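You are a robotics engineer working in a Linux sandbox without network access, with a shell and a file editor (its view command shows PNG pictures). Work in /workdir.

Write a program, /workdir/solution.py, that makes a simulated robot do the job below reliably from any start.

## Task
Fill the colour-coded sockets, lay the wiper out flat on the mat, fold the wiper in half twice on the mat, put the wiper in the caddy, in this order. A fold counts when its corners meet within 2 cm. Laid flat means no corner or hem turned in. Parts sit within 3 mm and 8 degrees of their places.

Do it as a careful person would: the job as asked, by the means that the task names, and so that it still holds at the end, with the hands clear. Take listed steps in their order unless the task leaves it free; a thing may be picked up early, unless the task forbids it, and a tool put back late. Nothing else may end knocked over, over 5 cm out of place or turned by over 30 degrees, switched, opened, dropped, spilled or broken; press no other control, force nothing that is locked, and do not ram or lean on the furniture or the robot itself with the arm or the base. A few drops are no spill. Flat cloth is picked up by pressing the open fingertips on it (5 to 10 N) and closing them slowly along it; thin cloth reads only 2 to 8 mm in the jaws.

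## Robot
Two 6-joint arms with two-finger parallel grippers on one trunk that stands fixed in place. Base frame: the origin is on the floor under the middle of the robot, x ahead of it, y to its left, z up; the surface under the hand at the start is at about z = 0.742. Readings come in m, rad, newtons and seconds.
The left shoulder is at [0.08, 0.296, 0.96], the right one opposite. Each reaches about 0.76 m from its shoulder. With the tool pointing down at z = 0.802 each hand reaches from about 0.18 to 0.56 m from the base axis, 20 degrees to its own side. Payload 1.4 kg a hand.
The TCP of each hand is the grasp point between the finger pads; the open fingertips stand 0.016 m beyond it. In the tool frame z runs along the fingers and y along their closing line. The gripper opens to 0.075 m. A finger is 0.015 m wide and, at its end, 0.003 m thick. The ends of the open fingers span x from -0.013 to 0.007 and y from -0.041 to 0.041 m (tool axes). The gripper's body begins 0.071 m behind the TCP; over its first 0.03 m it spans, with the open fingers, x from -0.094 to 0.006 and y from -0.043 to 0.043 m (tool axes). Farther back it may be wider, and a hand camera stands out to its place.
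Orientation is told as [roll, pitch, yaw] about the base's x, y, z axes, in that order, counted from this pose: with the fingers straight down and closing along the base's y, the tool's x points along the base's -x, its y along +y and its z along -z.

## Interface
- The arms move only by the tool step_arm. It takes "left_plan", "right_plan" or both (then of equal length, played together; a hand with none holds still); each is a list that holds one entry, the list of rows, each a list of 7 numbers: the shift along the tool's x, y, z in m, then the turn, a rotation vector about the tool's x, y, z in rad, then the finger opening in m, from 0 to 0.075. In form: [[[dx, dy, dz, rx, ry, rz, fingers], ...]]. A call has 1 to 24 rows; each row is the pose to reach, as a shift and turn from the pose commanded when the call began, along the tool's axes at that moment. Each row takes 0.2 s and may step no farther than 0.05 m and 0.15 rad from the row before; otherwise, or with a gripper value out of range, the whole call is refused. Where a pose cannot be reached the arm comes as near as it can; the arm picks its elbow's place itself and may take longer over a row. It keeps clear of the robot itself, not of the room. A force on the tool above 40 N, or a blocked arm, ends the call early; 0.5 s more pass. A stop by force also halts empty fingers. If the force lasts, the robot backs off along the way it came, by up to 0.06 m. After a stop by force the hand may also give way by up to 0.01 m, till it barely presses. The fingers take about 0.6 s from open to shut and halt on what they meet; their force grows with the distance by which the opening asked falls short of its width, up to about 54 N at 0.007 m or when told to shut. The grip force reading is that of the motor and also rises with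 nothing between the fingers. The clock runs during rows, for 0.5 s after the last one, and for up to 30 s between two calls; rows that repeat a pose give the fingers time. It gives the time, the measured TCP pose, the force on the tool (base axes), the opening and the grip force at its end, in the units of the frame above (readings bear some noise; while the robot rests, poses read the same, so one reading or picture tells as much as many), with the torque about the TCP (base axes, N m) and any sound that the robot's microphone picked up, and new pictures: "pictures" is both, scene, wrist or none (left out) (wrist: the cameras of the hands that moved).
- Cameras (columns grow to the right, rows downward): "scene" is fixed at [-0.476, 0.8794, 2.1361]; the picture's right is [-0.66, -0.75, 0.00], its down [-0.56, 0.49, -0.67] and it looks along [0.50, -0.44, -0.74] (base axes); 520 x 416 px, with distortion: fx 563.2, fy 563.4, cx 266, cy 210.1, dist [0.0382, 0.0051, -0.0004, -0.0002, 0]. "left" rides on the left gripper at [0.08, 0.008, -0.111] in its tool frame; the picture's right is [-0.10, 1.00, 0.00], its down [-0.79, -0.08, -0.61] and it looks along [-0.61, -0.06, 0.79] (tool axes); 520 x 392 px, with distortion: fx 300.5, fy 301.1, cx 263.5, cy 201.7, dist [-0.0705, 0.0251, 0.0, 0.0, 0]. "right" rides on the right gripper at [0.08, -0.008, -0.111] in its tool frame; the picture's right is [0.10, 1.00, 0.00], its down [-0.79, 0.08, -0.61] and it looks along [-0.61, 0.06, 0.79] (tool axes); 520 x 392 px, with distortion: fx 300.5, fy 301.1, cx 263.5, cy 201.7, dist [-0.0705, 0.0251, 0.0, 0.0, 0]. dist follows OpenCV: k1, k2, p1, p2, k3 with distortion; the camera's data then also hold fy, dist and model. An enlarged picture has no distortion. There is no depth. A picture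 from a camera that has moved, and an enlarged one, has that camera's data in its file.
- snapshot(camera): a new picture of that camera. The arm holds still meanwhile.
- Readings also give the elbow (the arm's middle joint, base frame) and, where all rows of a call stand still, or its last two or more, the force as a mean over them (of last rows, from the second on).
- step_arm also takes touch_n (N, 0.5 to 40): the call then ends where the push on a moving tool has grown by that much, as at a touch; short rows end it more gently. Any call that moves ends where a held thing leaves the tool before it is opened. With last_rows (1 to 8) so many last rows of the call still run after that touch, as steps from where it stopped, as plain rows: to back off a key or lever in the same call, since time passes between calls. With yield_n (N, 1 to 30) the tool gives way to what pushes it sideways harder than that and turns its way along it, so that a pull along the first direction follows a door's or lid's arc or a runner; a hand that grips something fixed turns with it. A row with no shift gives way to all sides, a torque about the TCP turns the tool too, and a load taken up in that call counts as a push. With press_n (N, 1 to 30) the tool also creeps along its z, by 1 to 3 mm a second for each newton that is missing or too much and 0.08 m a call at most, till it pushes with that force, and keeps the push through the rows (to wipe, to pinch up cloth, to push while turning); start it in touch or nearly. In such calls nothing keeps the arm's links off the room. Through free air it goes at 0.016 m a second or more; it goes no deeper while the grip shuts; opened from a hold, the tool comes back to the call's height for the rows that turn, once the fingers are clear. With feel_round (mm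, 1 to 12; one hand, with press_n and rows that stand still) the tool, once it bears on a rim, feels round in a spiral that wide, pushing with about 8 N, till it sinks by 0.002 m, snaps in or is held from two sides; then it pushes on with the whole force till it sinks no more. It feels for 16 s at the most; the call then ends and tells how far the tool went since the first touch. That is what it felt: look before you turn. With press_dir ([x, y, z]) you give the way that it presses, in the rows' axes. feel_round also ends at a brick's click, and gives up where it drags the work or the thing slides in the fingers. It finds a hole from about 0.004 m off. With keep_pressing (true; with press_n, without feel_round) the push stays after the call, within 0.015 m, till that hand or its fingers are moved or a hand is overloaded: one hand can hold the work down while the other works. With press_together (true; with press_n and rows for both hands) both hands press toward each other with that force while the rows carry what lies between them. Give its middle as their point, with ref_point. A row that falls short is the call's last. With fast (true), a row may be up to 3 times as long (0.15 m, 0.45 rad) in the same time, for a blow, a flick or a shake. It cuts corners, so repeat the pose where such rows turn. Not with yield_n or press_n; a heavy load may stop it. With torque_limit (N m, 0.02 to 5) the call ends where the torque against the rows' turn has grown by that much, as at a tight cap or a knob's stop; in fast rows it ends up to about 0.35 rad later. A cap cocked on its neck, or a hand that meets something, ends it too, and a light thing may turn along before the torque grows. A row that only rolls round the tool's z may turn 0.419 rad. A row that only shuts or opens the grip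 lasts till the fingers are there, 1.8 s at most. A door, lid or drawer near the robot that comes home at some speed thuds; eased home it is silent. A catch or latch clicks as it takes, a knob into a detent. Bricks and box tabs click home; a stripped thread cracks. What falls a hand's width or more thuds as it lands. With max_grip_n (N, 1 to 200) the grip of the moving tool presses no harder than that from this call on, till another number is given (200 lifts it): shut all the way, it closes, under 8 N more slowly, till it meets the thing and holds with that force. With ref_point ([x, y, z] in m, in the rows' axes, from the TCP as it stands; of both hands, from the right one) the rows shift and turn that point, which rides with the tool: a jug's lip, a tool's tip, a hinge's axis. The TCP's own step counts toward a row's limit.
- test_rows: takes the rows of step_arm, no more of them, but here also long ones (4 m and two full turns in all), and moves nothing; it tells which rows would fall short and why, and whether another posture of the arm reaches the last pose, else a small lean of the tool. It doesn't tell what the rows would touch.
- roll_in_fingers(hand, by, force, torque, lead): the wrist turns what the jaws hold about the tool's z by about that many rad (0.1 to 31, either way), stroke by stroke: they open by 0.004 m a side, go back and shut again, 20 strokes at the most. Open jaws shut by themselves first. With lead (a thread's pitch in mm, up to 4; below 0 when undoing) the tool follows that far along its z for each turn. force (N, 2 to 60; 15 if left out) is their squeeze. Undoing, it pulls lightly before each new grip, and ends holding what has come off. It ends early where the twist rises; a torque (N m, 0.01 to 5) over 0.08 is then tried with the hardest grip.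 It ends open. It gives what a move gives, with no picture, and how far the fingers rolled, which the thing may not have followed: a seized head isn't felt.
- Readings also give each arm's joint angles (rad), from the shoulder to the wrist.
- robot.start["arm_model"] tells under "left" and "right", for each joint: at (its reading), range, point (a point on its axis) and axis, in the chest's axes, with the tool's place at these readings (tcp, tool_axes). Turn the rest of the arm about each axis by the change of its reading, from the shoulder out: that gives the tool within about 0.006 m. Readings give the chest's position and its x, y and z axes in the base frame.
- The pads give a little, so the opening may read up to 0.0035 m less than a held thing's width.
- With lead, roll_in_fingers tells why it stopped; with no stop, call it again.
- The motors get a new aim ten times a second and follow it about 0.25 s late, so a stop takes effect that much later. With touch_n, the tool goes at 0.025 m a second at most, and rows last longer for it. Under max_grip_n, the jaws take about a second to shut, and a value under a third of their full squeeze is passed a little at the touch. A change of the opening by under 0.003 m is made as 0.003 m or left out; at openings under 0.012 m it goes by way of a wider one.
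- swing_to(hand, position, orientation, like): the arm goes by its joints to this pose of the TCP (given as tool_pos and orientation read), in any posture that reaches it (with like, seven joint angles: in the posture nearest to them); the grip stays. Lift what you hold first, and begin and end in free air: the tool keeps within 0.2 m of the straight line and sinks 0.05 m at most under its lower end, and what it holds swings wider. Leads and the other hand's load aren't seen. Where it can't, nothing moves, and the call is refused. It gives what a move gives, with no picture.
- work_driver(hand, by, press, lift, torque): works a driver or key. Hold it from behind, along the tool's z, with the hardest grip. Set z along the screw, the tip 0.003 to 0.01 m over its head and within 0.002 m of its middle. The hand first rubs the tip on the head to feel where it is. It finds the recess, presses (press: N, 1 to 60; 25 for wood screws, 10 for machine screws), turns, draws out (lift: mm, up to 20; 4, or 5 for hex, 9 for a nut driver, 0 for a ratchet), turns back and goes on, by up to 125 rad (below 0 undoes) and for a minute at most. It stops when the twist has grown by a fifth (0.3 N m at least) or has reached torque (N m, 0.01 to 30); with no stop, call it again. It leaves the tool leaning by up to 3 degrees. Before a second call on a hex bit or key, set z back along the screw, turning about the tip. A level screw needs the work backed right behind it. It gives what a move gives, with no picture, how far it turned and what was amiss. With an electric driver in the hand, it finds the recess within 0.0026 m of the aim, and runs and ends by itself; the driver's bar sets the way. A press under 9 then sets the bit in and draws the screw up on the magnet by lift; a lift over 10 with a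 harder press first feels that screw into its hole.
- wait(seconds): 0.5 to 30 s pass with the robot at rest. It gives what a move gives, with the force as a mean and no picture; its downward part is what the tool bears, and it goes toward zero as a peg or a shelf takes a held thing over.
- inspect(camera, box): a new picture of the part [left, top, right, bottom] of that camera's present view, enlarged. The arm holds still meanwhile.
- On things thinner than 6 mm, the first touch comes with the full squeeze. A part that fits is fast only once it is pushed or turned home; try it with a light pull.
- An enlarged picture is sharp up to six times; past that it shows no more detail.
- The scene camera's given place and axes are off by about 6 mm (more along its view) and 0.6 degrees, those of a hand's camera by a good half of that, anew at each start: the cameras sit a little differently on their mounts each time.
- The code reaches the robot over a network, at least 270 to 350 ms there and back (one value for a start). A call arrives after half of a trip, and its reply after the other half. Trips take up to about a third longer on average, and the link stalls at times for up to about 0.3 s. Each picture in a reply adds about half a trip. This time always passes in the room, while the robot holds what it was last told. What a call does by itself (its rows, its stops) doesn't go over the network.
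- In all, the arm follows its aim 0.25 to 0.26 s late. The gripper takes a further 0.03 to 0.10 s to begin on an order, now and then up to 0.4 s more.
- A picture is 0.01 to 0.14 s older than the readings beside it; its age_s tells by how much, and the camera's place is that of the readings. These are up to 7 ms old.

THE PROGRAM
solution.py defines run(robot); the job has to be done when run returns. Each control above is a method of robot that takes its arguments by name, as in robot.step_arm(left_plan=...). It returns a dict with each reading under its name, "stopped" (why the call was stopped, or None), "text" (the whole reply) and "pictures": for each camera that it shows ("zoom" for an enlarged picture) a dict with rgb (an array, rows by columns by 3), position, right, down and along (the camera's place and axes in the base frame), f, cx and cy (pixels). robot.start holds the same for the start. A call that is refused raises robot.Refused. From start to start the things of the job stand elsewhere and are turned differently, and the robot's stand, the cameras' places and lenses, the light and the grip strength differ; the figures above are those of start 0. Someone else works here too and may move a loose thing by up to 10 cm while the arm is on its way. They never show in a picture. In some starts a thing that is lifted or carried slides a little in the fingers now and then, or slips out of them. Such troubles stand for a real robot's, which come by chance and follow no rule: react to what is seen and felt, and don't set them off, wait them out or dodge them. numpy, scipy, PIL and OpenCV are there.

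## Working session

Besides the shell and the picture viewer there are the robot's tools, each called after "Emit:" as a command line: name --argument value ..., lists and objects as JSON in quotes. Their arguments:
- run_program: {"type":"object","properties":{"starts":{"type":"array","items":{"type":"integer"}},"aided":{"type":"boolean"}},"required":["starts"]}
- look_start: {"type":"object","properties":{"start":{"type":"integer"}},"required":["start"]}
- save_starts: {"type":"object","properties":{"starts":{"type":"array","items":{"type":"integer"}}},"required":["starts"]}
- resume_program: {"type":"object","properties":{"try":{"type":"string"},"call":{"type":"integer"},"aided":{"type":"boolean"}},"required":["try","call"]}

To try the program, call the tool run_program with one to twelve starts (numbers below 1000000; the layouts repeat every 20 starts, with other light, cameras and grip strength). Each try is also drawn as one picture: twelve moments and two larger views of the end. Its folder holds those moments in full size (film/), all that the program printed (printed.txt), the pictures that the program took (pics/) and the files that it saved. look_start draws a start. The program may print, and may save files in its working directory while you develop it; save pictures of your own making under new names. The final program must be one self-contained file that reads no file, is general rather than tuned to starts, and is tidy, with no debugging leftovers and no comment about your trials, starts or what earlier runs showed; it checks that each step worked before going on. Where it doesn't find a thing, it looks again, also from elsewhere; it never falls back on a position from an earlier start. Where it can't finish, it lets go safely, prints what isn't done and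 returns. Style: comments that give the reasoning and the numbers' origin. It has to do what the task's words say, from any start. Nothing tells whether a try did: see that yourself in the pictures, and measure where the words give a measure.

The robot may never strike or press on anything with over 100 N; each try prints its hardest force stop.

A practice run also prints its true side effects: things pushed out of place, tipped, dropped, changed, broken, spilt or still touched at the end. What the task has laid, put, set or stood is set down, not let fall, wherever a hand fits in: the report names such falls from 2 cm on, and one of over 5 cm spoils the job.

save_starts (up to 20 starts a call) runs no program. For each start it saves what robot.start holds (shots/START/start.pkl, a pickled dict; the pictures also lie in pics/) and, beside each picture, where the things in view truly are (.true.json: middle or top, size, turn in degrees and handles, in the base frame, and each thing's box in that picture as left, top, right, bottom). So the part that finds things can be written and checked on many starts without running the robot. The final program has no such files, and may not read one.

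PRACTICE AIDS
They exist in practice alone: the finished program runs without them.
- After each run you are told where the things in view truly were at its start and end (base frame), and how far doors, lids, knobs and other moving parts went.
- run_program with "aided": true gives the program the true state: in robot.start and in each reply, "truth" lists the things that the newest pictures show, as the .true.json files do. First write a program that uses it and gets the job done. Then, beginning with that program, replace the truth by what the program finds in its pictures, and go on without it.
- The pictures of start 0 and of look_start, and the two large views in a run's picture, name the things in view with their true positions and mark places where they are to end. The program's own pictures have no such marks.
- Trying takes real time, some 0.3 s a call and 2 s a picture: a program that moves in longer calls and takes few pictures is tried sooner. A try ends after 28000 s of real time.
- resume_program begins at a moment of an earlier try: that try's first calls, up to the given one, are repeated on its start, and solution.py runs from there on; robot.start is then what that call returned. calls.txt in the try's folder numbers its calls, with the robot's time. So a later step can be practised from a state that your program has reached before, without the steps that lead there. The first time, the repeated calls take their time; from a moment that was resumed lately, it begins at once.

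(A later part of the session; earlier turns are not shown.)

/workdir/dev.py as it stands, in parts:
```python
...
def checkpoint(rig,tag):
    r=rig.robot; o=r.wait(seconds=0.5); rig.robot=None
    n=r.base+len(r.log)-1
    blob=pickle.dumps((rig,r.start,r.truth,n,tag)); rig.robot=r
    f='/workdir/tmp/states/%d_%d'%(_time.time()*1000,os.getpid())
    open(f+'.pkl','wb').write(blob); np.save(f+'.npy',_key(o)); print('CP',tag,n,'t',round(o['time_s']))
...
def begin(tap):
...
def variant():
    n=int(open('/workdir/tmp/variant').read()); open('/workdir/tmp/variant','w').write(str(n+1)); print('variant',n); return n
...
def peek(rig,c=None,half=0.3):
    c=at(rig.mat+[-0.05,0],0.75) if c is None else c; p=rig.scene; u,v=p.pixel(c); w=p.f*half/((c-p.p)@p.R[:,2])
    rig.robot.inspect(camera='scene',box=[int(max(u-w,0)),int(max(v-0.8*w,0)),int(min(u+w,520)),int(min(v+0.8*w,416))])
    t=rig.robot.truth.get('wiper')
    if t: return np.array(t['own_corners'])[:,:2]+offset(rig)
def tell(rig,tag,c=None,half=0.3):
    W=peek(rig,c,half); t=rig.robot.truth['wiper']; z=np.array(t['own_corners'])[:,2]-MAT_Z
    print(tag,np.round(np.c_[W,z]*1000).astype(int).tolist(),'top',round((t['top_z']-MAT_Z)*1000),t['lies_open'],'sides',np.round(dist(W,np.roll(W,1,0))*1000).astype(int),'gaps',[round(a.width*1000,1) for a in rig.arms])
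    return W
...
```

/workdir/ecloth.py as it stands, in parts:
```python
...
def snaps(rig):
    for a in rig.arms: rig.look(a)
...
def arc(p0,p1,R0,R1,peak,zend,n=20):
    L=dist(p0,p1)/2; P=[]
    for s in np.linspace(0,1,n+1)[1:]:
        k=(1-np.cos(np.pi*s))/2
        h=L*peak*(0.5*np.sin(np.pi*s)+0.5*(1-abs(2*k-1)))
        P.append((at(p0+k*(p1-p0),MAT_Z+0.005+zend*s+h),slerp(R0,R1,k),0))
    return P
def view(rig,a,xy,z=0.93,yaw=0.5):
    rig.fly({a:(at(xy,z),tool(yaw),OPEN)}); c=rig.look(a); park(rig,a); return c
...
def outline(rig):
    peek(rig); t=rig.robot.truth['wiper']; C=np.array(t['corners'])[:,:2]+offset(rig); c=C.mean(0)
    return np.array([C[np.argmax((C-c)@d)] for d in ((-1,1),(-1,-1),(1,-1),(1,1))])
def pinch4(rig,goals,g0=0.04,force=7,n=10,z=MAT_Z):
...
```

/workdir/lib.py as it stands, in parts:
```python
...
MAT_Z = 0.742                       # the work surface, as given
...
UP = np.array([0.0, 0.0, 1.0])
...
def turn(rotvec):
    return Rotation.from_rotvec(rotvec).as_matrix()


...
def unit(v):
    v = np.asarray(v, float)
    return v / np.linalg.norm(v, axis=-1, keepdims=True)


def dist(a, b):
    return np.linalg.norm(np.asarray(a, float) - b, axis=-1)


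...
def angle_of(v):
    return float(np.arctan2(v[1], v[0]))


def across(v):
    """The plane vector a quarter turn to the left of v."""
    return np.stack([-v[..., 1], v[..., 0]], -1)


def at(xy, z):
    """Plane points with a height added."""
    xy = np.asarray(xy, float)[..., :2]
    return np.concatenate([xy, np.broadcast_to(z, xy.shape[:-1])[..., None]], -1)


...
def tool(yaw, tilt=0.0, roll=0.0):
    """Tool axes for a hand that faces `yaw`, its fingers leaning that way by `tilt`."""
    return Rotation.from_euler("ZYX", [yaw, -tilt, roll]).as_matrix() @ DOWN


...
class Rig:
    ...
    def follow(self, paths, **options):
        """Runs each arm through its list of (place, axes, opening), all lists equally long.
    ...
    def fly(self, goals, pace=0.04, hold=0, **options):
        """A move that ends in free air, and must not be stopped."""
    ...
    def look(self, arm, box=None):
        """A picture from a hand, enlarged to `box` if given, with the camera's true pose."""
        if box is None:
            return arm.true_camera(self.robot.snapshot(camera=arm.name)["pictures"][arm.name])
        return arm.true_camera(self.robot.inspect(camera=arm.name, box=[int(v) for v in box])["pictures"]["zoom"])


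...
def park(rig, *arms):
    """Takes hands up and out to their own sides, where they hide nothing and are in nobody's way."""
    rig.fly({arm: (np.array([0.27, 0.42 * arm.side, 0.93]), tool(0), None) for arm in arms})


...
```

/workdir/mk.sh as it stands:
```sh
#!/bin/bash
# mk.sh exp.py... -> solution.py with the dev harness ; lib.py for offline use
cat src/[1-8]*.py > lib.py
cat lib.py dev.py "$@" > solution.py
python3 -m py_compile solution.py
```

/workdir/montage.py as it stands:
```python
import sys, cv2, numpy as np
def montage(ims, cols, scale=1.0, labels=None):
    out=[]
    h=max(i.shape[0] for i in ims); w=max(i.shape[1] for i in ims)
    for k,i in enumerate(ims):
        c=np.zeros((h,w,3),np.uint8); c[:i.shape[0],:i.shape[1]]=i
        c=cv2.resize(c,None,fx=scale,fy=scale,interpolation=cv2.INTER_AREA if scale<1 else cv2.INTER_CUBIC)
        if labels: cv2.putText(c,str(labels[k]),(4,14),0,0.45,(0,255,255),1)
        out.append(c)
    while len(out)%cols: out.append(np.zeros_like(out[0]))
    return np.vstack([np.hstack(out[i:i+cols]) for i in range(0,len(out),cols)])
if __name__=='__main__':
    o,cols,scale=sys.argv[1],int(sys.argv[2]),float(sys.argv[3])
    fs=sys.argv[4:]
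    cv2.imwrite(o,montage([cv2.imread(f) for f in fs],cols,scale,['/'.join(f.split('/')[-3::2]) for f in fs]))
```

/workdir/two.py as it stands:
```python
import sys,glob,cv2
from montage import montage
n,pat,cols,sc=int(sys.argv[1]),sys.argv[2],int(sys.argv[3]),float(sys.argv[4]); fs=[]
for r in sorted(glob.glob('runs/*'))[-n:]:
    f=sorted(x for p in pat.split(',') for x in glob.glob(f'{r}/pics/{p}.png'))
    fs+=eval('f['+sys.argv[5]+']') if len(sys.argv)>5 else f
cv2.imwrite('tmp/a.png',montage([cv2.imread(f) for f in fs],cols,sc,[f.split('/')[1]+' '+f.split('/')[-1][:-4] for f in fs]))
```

Emit:
resume_program --try "021_start0" --call 93 --aided true

```text
start 0: the program ran to its end; ended at 212 s after 33 calls; force stops 0; side effects: shift cloth is still touched; picture: runs/028_start0/film.png
truly, at the start (base frame, m): oil dropper middle [0.234, 0.334, 0.782], turned 131.0 degrees; tip brush middle [0.233, 0.413, 0.776], turned 118.0 degrees; green gauge middle [0.215, 0.179, 0.773], turned -56.0 degrees; red gauge middle [0.249, 0.243, 0.773], turned -59.0 degrees; wax stick middle [0.323, 0.478, 0.771], turned -139.0 degrees; wiper middle [0.451, -0.362, 0.742], its own corners [[0.273, -0.248, 0.744], [0.298, -0.513, 0.742], [0.635, -0.481, 0.741], [0.603, -0.205, 0.743]], 99% lying open; mat top [0.42, -0.07, 0.742], turned -90.0 degrees; caddy top [0.488, 0.275, 0.744], turned -90.0 degrees; caddy middle [0.46, 0.275, 0.752], turned -90.0 degrees
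truly, at the end (base frame, m): oil dropper middle [0.234, 0.334, 0.782], turned 131.0 degrees; tip brush middle [0.233, 0.413, 0.776], turned 118.0 degrees; green gauge middle [0.215, 0.179, 0.773], turned -56.0 degrees; red gauge middle [0.249, 0.243, 0.773], turned -59.0 degrees; wax stick middle [0.323, 0.478, 0.771], turned -139.0 degrees; wiper middle [0.474, -0.027, 0.827], its own corners [[0.48, 0.045, 0.75], [0.476, 0.045, 0.768], [0.486, 0.052, 0.766], [0.466, 0.052, 0.767]], 6% lying open; mat top [0.42, -0.07, 0.742], turned -90.0 degrees; caddy top [0.488, 0.275, 0.744], turned -90.0 degrees; caddy middle [0.46, 0.275, 0.752], turned -90.0 degrees; leaflet middle [0.769, 0.01, 0.873], turned -90.0 degrees
variant 0
press [([0.0, 4.0, 4.0], [0.5, -0.2, 11.5]), ([-1.0, -3.0, 4.0], [0.5, -0.8, 15.0])]
pinch None [([0.0, 0.0, 7.0], 0.005), ([-0.0, 1.0, 6.0], 0.006)]
(0, 0) hang len [-1. 17.  1.  0.] splay [-19. -12. -13.   0.] y [55. 43. 39. 51.] sep 123 0.5 0.6
(0.005, 0) hang len [-1. 16.  1.  0.] splay [-19. -19. -19.   0.] y [56. 44. 39. 52.] sep 126 -1.5 0.6
(0.01, 0) hang len [-1. 15.  1.  0.] splay [-23. -19. -20.   0.] y [55. 42. 38. 51.] sep 128 -2.1 1.7
   down x [-35. -11. -18.   0.] y [ 5. -4.  0.  0.] 
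(0.005, -0.08) hang len [ 0. 13. -2.  0.] splay [-23. -14. -13.   0.] y [55. 47. 52. 57.] sep 130 -2.4 2.1
   down x [-17.   6.  -4.   0.] y [ -3. -14.  -5.   0.] 
(0.005, 0.08) hang len [ 0. 18.  1.  0.] splay [-22. -10. -14.   0.] y [54. 45. 43. 55.] sep 129 -1.6 1.2
   down x [-21.   5.  -8.   0.] y [  0. -12.  -5.   0.] 
(0.01, 0.16) hang len [ 0. 17. -1.  0.] splay [-21.  -7. -12.   0.] y [52. 45. 45. 52.] sep 131 -3.1 3.3
```

```bash
cd /workdir && python3 two.py 1 '*t' 5 0.7
```

```text
(no output)
```

View /workdir/tmp/a.png

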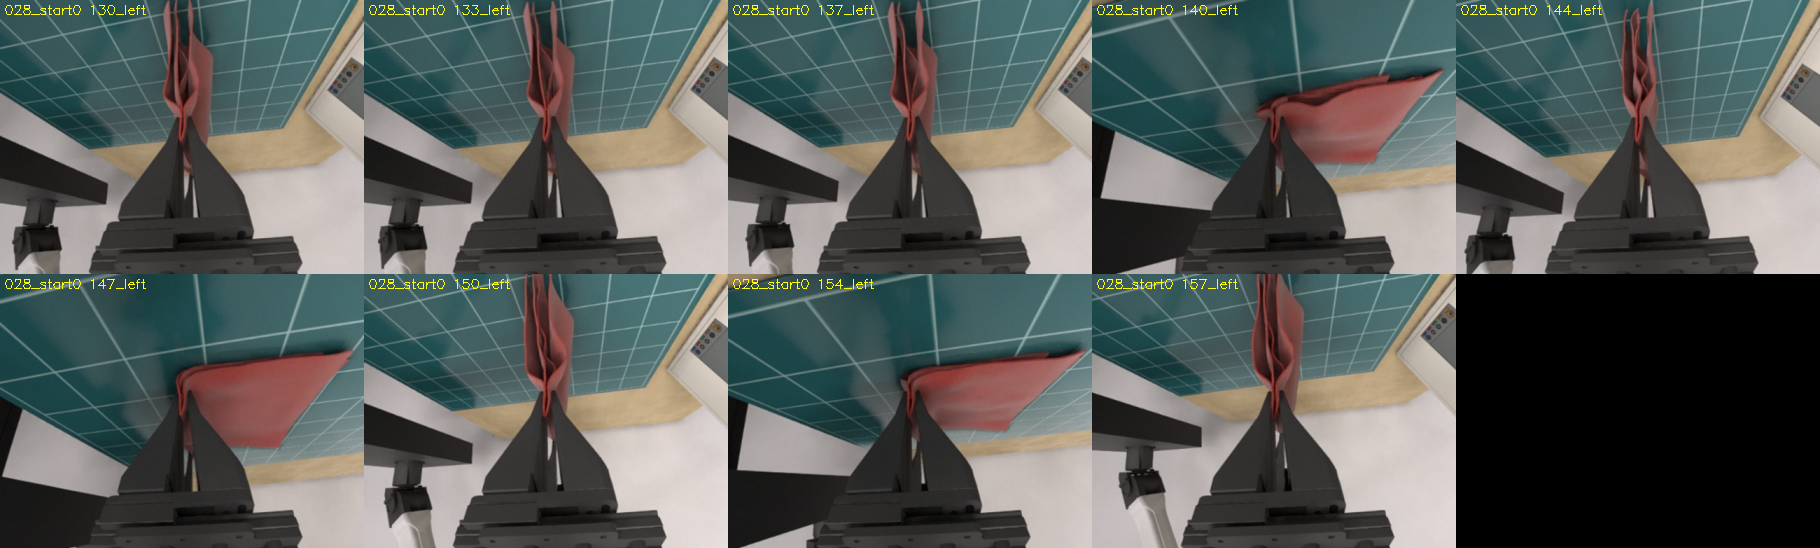

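```bash
cd /workdir && cat > e9.py <<'E'
def experiment(tap):
    rig=begin(tap); r,l=rig.right,rig.left
    v=variant()
    g0,F,tilt,i0,i1,tab,zend=[(0.055,11,0.5,0.022,0.025,0.006,0.012),(0.06,11,0.5,0.022,0.025,-0.006,0.012)][v]
    C=outline(rig); n=unit(C[0]+C[3]-C[1]-C[2]); u=-across(n); d=u
    G={l:(C[0]-n*i0+d*(tab+g0/2),tool(angle_of(-n),tilt)),r:(C[1]+n*i1+d*(tab+g0/2),tool(angle_of(n),tilt))}
    pinch4(rig,G,g0,F,12); tell(rig,'pinched'); D=outline(rig); snaps(rig)
    print('   in NL NR FR FL',np.round((D-C)@u*[1,1,-1,-1]*1000),'side',np.round((D-C)@n*1000))
    E={l:D[3]-n*i0-d*(tab+g0),r:D[2]+n*i1-d*(tab+g0)}
    P={a:arc(xy,E[a],R,R,0.9,zend-0.005) for a,(xy,R) in G.items()}
    print(rig.follow(P)); tell(rig,'down'); snaps(rig)
    Q={}
    for a in G:
        p,R1,_=P[a][-1]; y=R1[:,1]*np.sign(R1[:2,1]@d)
        Q[a]=[(p+y*g/2,R1,g) for g in np.linspace(0.01,0.06,5)]
        p=Q[a][-1][0]; Q[a]+=[(p+at(d*0.05*s,0.0),R1,0.06) for s in np.linspace(0,1,7)[1:]]+[(p+at(d*0.05,z),R1,0.06) for z in (0.03,0.06)]
    rig.follow({a:q[:5] for a,q in Q.items()}); snaps(rig); tell(rig,'open'); rig.follow({a:q[5:] for a,q in Q.items()})
    park(rig,l,r); tell(rig,'folded')
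    view(rig,r,rig.mat+[-0.06,0],0.88)
    checkpoint(rig,'fold2')
E
./mk.sh ecloth.py e9.py; echo 0 > tmp/variant
```

```text
(no output)
```

Emit:
resume_program --try "021_start0" --call 93 --aided true

```text
start 0: the program ran to its end; ended at 196 s after 24 calls; force stops 0; side effects: none; picture: runs/029_start0/film.png
truly, at the start (base frame, m): oil dropper middle [0.234, 0.334, 0.782], turned 131.0 degrees; tip brush middle [0.233, 0.413, 0.776], turned 118.0 degrees; green gauge middle [0.215, 0.179, 0.773], turned -56.0 degrees; red gauge middle [0.249, 0.243, 0.773], turned -59.0 degrees; wax stick middle [0.323, 0.478, 0.771], turned -139.0 degrees; wiper middle [0.451, -0.362, 0.742], its own corners [[0.273, -0.248, 0.744], [0.298, -0.513, 0.742], [0.635, -0.481, 0.741], [0.603, -0.205, 0.743]], 99% lying open; mat top [0.42, -0.07, 0.742], turned -90.0 degrees; caddy top [0.488, 0.275, 0.744], turned -90.0 degrees; caddy middle [0.46, 0.275, 0.752], turned -90.0 degrees
truly, at the end (base frame, m): oil dropper middle [0.234, 0.334, 0.782], turned 131.0 degrees; tip brush middle [0.233, 0.413, 0.776], turned 118.0 degrees; red gauge middle [0.249, 0.243, 0.773], turned -59.0 degrees; wax stick middle [0.323, 0.478, 0.771], turned -139.0 degrees; wiper middle [0.431, -0.026, 0.746], its own corners [[0.438, 0.053, 0.751], [0.513, 0.045, 0.743], [0.509, 0.053, 0.744], [0.46, 0.055, 0.764]], 27% lying open; mat top [0.42, -0.07, 0.742], turned -90.0 degrees; caddy middle [0.46, 0.275, 0.752], turned -90.0 degrees
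variant 0
press [([0.0, 4.0, 4.0], [0.3, -0.2, 10.3]), ([-2.0, -2.0, 4.0], [0.6, -0.6, 13.1])]
pinch None [([-1.0, -0.0, 6.0], 0.0082), ([0.0, 3.0, 6.0], 0.0036)]
pinched [[278, 55, 1], [515, 39, 1], [511, 47, 2], [277, 60, 3]] top 22 0.45 sides [  5 238   9 234] gaps [8.2, 3.6]
   in NL NR FR FL [20.  8. 21. 24.] side [-3. 13.  1.  0.]
None
down [[434, 45, 6], [515, 40, 1], [510, 47, 2], [430, 47, 7]] top 30 0.26 sides [ 4 81  9 80] gaps [8.2, 3.6]
open [[442, 45, 7], [517, 40, 1], [513, 48, 2], [436, 48, 9]] top 20 0.27 sides [ 7 75  9 77] gaps [60.0, 59.5]
folded [[444, 47, 9], [519, 39, 1], [515, 47, 2], [466, 49, 22]] top 22 0.27 sides [22 75  9 49] gaps [60.0, 59.5]
CP fold2 117 t 196
```

Emit:
resume_program --try "021_start0" --call 93 --aided true

```text
start 0: the program ran to its end; ended at 191 s after 24 calls; force stops 0; side effects: none; picture: runs/030_start0/film.png
truly, at the start (base frame, m): oil dropper middle [0.234, 0.334, 0.782], turned 131.0 degrees; tip brush middle [0.233, 0.413, 0.776], turned 118.0 degrees; green gauge middle [0.215, 0.179, 0.773], turned -56.0 degrees; red gauge middle [0.249, 0.243, 0.773], turned -59.0 degrees; wax stick middle [0.323, 0.478, 0.771], turned -139.0 degrees; wiper middle [0.451, -0.362, 0.742], its own corners [[0.273, -0.248, 0.744], [0.298, -0.513, 0.742], [0.635, -0.481, 0.741], [0.603, -0.205, 0.743]], 99% lying open; mat top [0.42, -0.07, 0.742], turned -90.0 degrees; caddy top [0.488, 0.275, 0.744], turned -90.0 degrees; caddy middle [0.46, 0.275, 0.752], turned -90.0 degrees
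truly, at the end (base frame, m): oil dropper middle [0.234, 0.334, 0.782], turned 131.0 degrees; tip brush middle [0.233, 0.413, 0.776], turned 118.0 degrees; red gauge middle [0.249, 0.243, 0.773], turned -59.0 degrees; wax stick middle [0.323, 0.478, 0.771], turned -139.0 degrees; wiper middle [0.484, -0.031, 0.746], its own corners [[0.519, 0.043, 0.761], [0.563, 0.043, 0.743], [0.561, 0.048, 0.744], [0.537, 0.047, 0.763]], 28% lying open; mat top [0.42, -0.07, 0.742], turned -90.0 degrees; caddy middle [0.46, 0.275, 0.752], turned -90.0 degrees
variant 1
press [([-1.0, 5.0, 4.0], [-1.0, 0.6, 11.4]), ([-1.0, -4.0, 3.0], [-1.4, -0.1, 11.6])]
pinch stopped in row 9 (left hand): the held thing left the tool; the commanded pose is now the measured one [([10.0, -2.0, 6.0], 0.0137), ([12.0, 1.0, 6.0], 0.0137)]
pinched [[285, 51, 3], [524, 41, 1], [523, 46, 2], [284, 57, 4]] top 27 0.46 sides [  6 239   5 239] gaps [13.7, 13.7]
   in NL NR FR FL [27. 35. 10. 12.] side [-5.  4. -1.  0.]
None
down [[462, 42, 7], [519, 40, 1], [518, 45, 2], [461, 43, 8]] top 30 0.27 sides [ 1 57  5 57] gaps [4.3, 5.5]
open [[475, 41, 19], [523, 41, 1], [522, 46, 2], [498, 45, 21]] top 21 0.28 sides [23 48  5 24] gaps [59.5, 60.5]
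folded [[525, 37, 19], [569, 37, 1], [567, 42, 2], [543, 41, 21]] top 21 0.28 sides [18 44  5 24] gaps [59.5, 60.5]
CP fold2 117 t 191
```

```bash
cd /workdir && python3 two.py 2 '*t' 7 0.52
```

```text
(no output)
```

View /workdir/tmp/a.png

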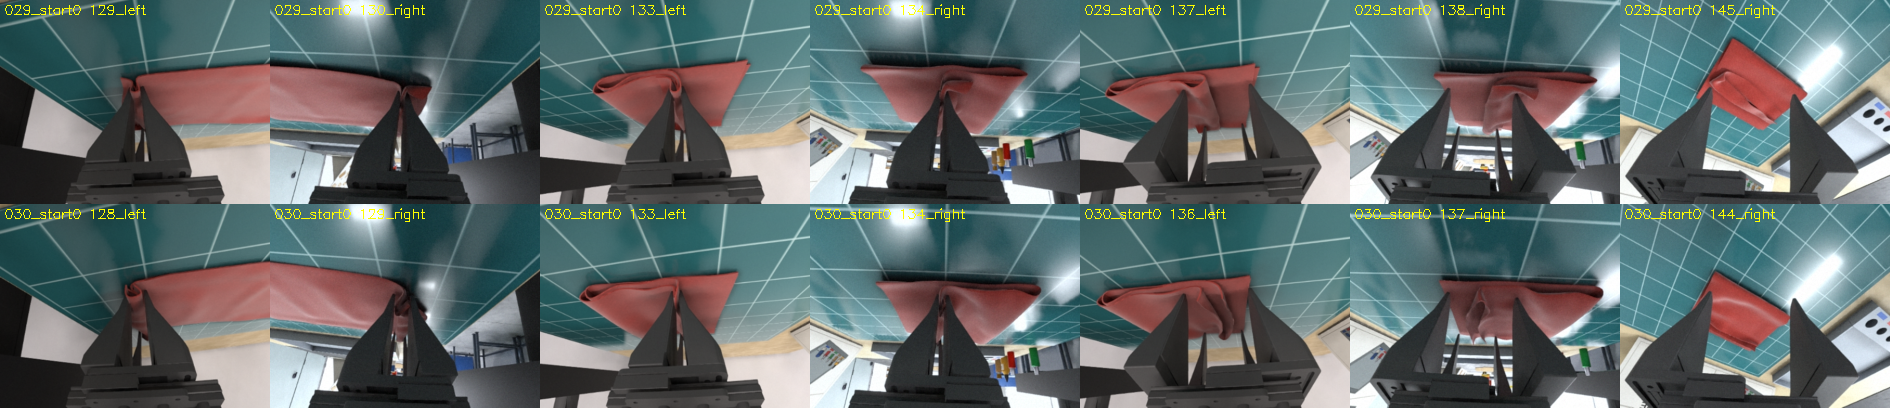

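```bash
cd /workdir && cat > e8.py <<'E'
def corners(rig):
    peek(rig); W=np.array(rig.robot.truth['wiper']['own_corners']); return W[[3,0,1,2]]*1000
def poly(G,pre,d,pts,step=0.012):
    """pts: (along, height, roll)"""
    pts=np.array(pts,float); ax=np.cross(UP,at(d,0)); rows=[]
    for a,b in zip(pts,pts[1:]):
        n=int(max(dist(a[:2],b[:2])/step,abs(a[2]-b[2])/0.1))+1; rows+=list(np.linspace(a,b,n+1)[1:])
    return {a:[(at(xy+pre+d*s,MAT_Z+h),turn(ax*ro)@R,0) for s,h,ro in rows] for a,(xy,R) in G.items()}
def experiment(tap):
    rig=begin(tap); r,l=rig.right,rig.left
    v=variant()
    g0,F,tilt,i0,i1=0.072,13,0.5,0.02,0.025
    C=outline(rig); a,b=(C[0]+C[3])/2,(C[1]+C[2])/2; n=unit(a-b); u=-across(n)
    G={l:(a-n*i0,tool(angle_of(-n),tilt)),r:(b+n*i1,tool(angle_of(n),tilt))}; d=-u; pre=-0.10*d
    pinch4(rig,G,g0,F,14)
    H=0.13; T=0.112; z=0.01
    rig.fly({a:(at(xy,MAT_Z+H),R,0) for a,(xy,R) in G.items()},pace=0.012)
    V={'base':[(0,H,0),(H-z,z,0),(0.15,z,0)],
       'preroll':[(0,H,0),(0,H,.7),(H-z,z,.7),(0.15,z,.7)],
       'preroll steep':[(0,H,0),(0,H,.7),(0.02,T-0.02,.7),(0.06,0.05,.7),(0.09,z,.7)],
       'sweep':[(0,H,0),(0.03,T-0.012,0),(0.09,T-0.02,0),(0.18,z,0)],
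       'pump':[(0,H,0),(0.10,0.02,0),(0.11,0.06,0),(0.15,z,0),(0.16,0.04,0),(0.18,z,0)],
       'steep':[(0,H,0),(0.03,T-0.02,0),(0.06,0.05,0),(0.09,z,0)],
       'press':[(0,H,0),(H-z,z,0),(0.14,0.0,0),(0.18,-0.002,0)],
       'negroll':[(0,H,0),(0,H,-.3),(H-z,z,-.3),(0.15,z,.5)]}
    for name,pts in V.items():
        rig.fly({a:(at(xy+pre,MAT_Z+H),R,0) for a,(xy,R) in G.items()},pace=0.025,hold=2); Hh=corners(rig)
        try: s=rig.follow(poly(G,pre,d,pts))
        except Unfinished as e: print(name,e); continue
        W=corners(rig)
        print(name,'len',(Hh[3,2]-Hh[:,2]).round(),'splay',(Hh[:,0]-Hh[3,0]).round(),'x',(W[:,0]-W[3,0]).round(),'y',(W[:,1]-W[3,1]).round(),s or '')
        rig.look(l)
E
./mk.sh ecloth.py e8.py; echo 0 > tmp/variant
```

```text
(no output)
```

Emit:
resume_program --try "021_start0" --call 93 --aided true

```text
start 0: the program ran to its end; ended at 244 s after 45 calls; force stops 0; side effects: shift cloth is still touched; picture: runs/031_start0/film.png
truly, at the start (base frame, m): oil dropper middle [0.234, 0.334, 0.782], turned 131.0 degrees; tip brush middle [0.233, 0.413, 0.776], turned 118.0 degrees; green gauge middle [0.215, 0.179, 0.773], turned -56.0 degrees; red gauge middle [0.249, 0.243, 0.773], turned -59.0 degrees; wax stick middle [0.323, 0.478, 0.771], turned -139.0 degrees; wiper middle [0.451, -0.362, 0.742], its own corners [[0.273, -0.248, 0.744], [0.298, -0.513, 0.742], [0.635, -0.481, 0.741], [0.603, -0.205, 0.743]], 99% lying open; mat top [0.42, -0.07, 0.742], turned -90.0 degrees; caddy top [0.488, 0.275, 0.744], turned -90.0 degrees; caddy middle [0.46, 0.275, 0.752], turned -90.0 degrees
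truly, at the end (base frame, m): oil dropper middle [0.234, 0.334, 0.782], turned 131.0 degrees; tip brush middle [0.233, 0.413, 0.776], turned 118.0 degrees; green gauge middle [0.215, 0.179, 0.773], turned -56.0 degrees; red gauge middle [0.249, 0.243, 0.773], turned -59.0 degrees; wax stick middle [0.323, 0.478, 0.771], turned -139.0 degrees; wiper middle [0.488, -0.029, 0.823], its own corners [[0.509, 0.052, 0.761], [0.517, 0.042, 0.762], [0.519, 0.046, 0.764], [0.487, 0.056, 0.768]], 8% lying open; mat top [0.42, -0.07, 0.742], turned -90.0 degrees; caddy top [0.488, 0.275, 0.744], turned -90.0 degrees; caddy middle [0.46, 0.275, 0.752], turned -90.0 degrees; leaflet middle [0.769, 0.01, 0.873], turned -90.0 degrees
variant 0
press [([-1.0, 4.0, 4.0], [1.1, -0.4, 13.5]), ([-1.0, -3.0, 4.0], [0.2, -0.4, 14.7])]
pinch None [([-0.0, -0.0, 6.0], 0.0053), ([0.0, 1.0, 6.0], 0.0048)]
base len [-10.   1.  -1.   0.] splay [-36. -24. -15.   0.] x [-51. -26. -23.   0.] y [12.  4.  0.  0.] 
preroll len [-9.  2. -1.  0.] splay [-37. -17. -12.   0.] x [-22.  -2.  -2.   0.] y [ 6.  3. -4.  0.] 
preroll steep len [-7.  1.  0.  0.] splay [-28. -15.  -4.   0.] x [-26. -13.  -7.   0.] y [ 5.  5. -2.  0.] 
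sweep len [-6.  1.  1.  0.] splay [-26. -14.  -3.   0.] x [-25. -11.  -2.   0.] y [10.  7. -3.  0.] 
pump len [-5.  3.  2.  0.] splay [-20.  -9.  -3.   0.] x [-25.  -9.  -4.   0.] y [10.  6. -2.  0.] 
steep len [-6.  3.  2.  0.] splay [-29. -12.  -6.   0.] x [-32. -12.  -5.   0.] y [10.  6. -2.  0.] 
press len [-6.  3.  1.  0.] splay [-32. -21.  -3.   0.] x [-27.  -9.  -3.   0.] y [ 9.  6. -3.  0.] 
negroll the left hand can't reach [0.494 0.027 0.872]
```

```bash
cd /workdir && ls && wc -l src/*.py dev.py ecloth.py && cat src/10_geometry.py
```

```text
__pycache__
base.py
dev.py
e1.py
e2.py
e3.py
e4.py
e5.py
e6.py
e7.py
e8.py
e9.py
ecloth.py
kin.py
lib.py
mk.sh
montage.py
pics
runs
shots
show.py
solution.py
src
start0
t1.py
t2.py
t3.py
t4.py
t5.py
t6.py
tmp
two.py
vis.py
  152 src/10_geometry.py
  275 src/20_arm.py
  204 src/30_mat.py
   53 dev.py
   71 ecloth.py
  755 total
import copy

import cv2
import numpy as np
from scipy import ndimage
from scipy.optimize import least_squares
from scipy.spatial.transform import Rotation

# ---------------------------------------------------------------------------------------------
# Geometry and cameras
# ---------------------------------------------------------------------------------------------

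MAT_Z = 0.742                       # the work surface, as given
TABLE_Z = MAT_Z - 0.002             # the mat is 2 mm thick
OPEN = 0.075                        # the widest opening of the fingers
TIP = np.array([0.0, 0.0, 0.016])   # the fingertips in the tool frame; all poses below are theirs
DOWN = np.diag([-1.0, 1.0, -1.0])   # the tool's axes at roll = pitch = yaw = 0
UP = np.array([0.0, 0.0, 1.0])


class Unfinished(Exception):
    """A step can't be done; the text says why."""


def turn(rotvec):
    return Rotation.from_rotvec(rotvec).as_matrix()


def rotvec(matrix):
    return Rotation.from_matrix(matrix).as_rotvec()


def unit(v):
    v = np.asarray(v, float)
    return v / np.linalg.norm(v, axis=-1, keepdims=True)


def dist(a, b):
    return np.linalg.norm(np.asarray(a, float) - b, axis=-1)


def wrap(value, period=2 * np.pi):
    return (value + period / 2) % period - period / 2


def heading(angle):
    return np.array([np.cos(angle), np.sin(angle)])


def angle_of(v):
    return float(np.arctan2(v[1], v[0]))


def across(v):
    """The plane vector a quarter turn to the left of v."""
    return np.stack([-v[..., 1], v[..., 0]], -1)


def at(xy, z):
    """Plane points with a height added."""
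    xy = np.asarray(xy, float)[..., :2]
    return np.concatenate([xy, np.broadcast_to(z, xy.shape[:-1])[..., None]], -1)


def orthonormal(matrix):
    u, _, vt = np.linalg.svd(matrix)
    return u @ vt


def tool(yaw, tilt=0.0, roll=0.0):
    """Tool axes for a hand that faces `yaw`, its fingers leaning that way by `tilt`."""
    return Rotation.from_euler("ZYX", [yaw, -tilt, roll]).as_matrix() @ DOWN


class Camera:
    """A picture together with the pose and lens that took it."""

    def __init__(self, picture):
        self.rgb = picture["rgb"]
        self.p = np.array(picture["position"], float)
        self.R = orthonormal(np.stack([picture["right"], picture["down"], picture["along"]], 1))
        self.f = picture["f"]
        self.K = np.array([[self.f, 0, picture["cx"]], [0, picture.get("fy", self.f), picture["cy"]], [0, 0, 1.0]])
        self.lens = np.array(picture.get("dist", np.zeros(5)), float)

    def placed(self, p, R):
        other = copy.copy(self)
        other.p, other.R = p, R
        return other

    def nudged(self, step):
        """Shifted by step[:3] and turned by step[3:] about its own place, in base axes."""
        return self.placed(self.p + step[:3], turn(step[3:6]) @ self.R)

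    def pixel(self, points):
        q = (np.asarray(points, float) - self.p) @ self.R
        depth = np.maximum(q[..., 2], 1e-4)
        x, y = q[..., 0] / depth, q[..., 1] / depth
        r2 = np.minimum(x * x + y * y, 3.0)     # the lens polynomial means nothing far outside
        k1, k2, p1, p2, k3 = self.lens
        gain = 1 + r2 * (k1 + r2 * (k2 + r2 * k3))
        xd = x * gain + 2 * p1 * x * y + p2 * (r2 + 2 * x * x)
        yd = y * gain + p1 * (r2 + 2 * y * y) + 2 * p2 * x * y
        return np.stack([self.K[0, 0] * xd + self.K[0, 2], self.K[1, 1] * yd + self.K[1, 2]], -1)

    def ray(self, pixels):
        pixels = np.asarray(pixels, float)
        flat = cv2.undistortPoints(pixels.reshape(-1, 1, 2), self.K, self.lens).reshape(pixels.shape)
        return at(flat, 1.0) @ self.R.T

    def on_plane(self, pixels, z):
        d = self.ray(pixels)
        return (self.p + d * ((z - self.p[2]) / np.minimum(d[..., 2], -1e-3))[..., None])[..., :2]

    def inside(self, pixels, margin=2):
        height, width = self.rgb.shape[:2]
        return ((pixels >= margin) & (pixels <= [width - 1 - margin, height - 1 - margin])).all(-1)

    def sample(self, image, points):
        """Values of an image of this camera where the points appear (0 outside it)."""
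        return sample(image, self.pixel(points))


def sample(image, pixels):
    pixels = np.clip(pixels, -10, 1e4)
    rows = [pixels[..., 1], pixels[..., 0]]
    image = np.asarray(image, np.float32)
    if image.ndim == 2:
        return ndimage.map_coordinates(image, rows, order=1)
    return np.stack([ndimage.map_coordinates(image[..., c], rows, order=1) for c in range(image.shape[2])], -1)


def smooth(image, sigma):
    return cv2.GaussianBlur(np.asarray(image, np.float32), (0, 0), sigma)


def disc(radius):
    return cv2.getStructuringElement(cv2.MORPH_ELLIPSE, (2 * radius + 1, 2 * radius + 1))


def opened(mask, radius):
    return cv2.morphologyEx(mask.astype(np.uint8), cv2.MORPH_OPEN, disc(radius)) > 0


def grown(mask, radius):
    return cv2.dilate(mask.astype(np.uint8), disc(radius)) > 0


def plane_grid(centre, half, step):
    """Plane points round a centre; the first index runs along x, the second along y."""
    axes = [c + np.arange(-h, h + step / 2, step) for c, h in zip(centre, np.broadcast_to(half, 2))]
    return np.stack(np.meshgrid(*axes, indexing="ij"), -1)
```

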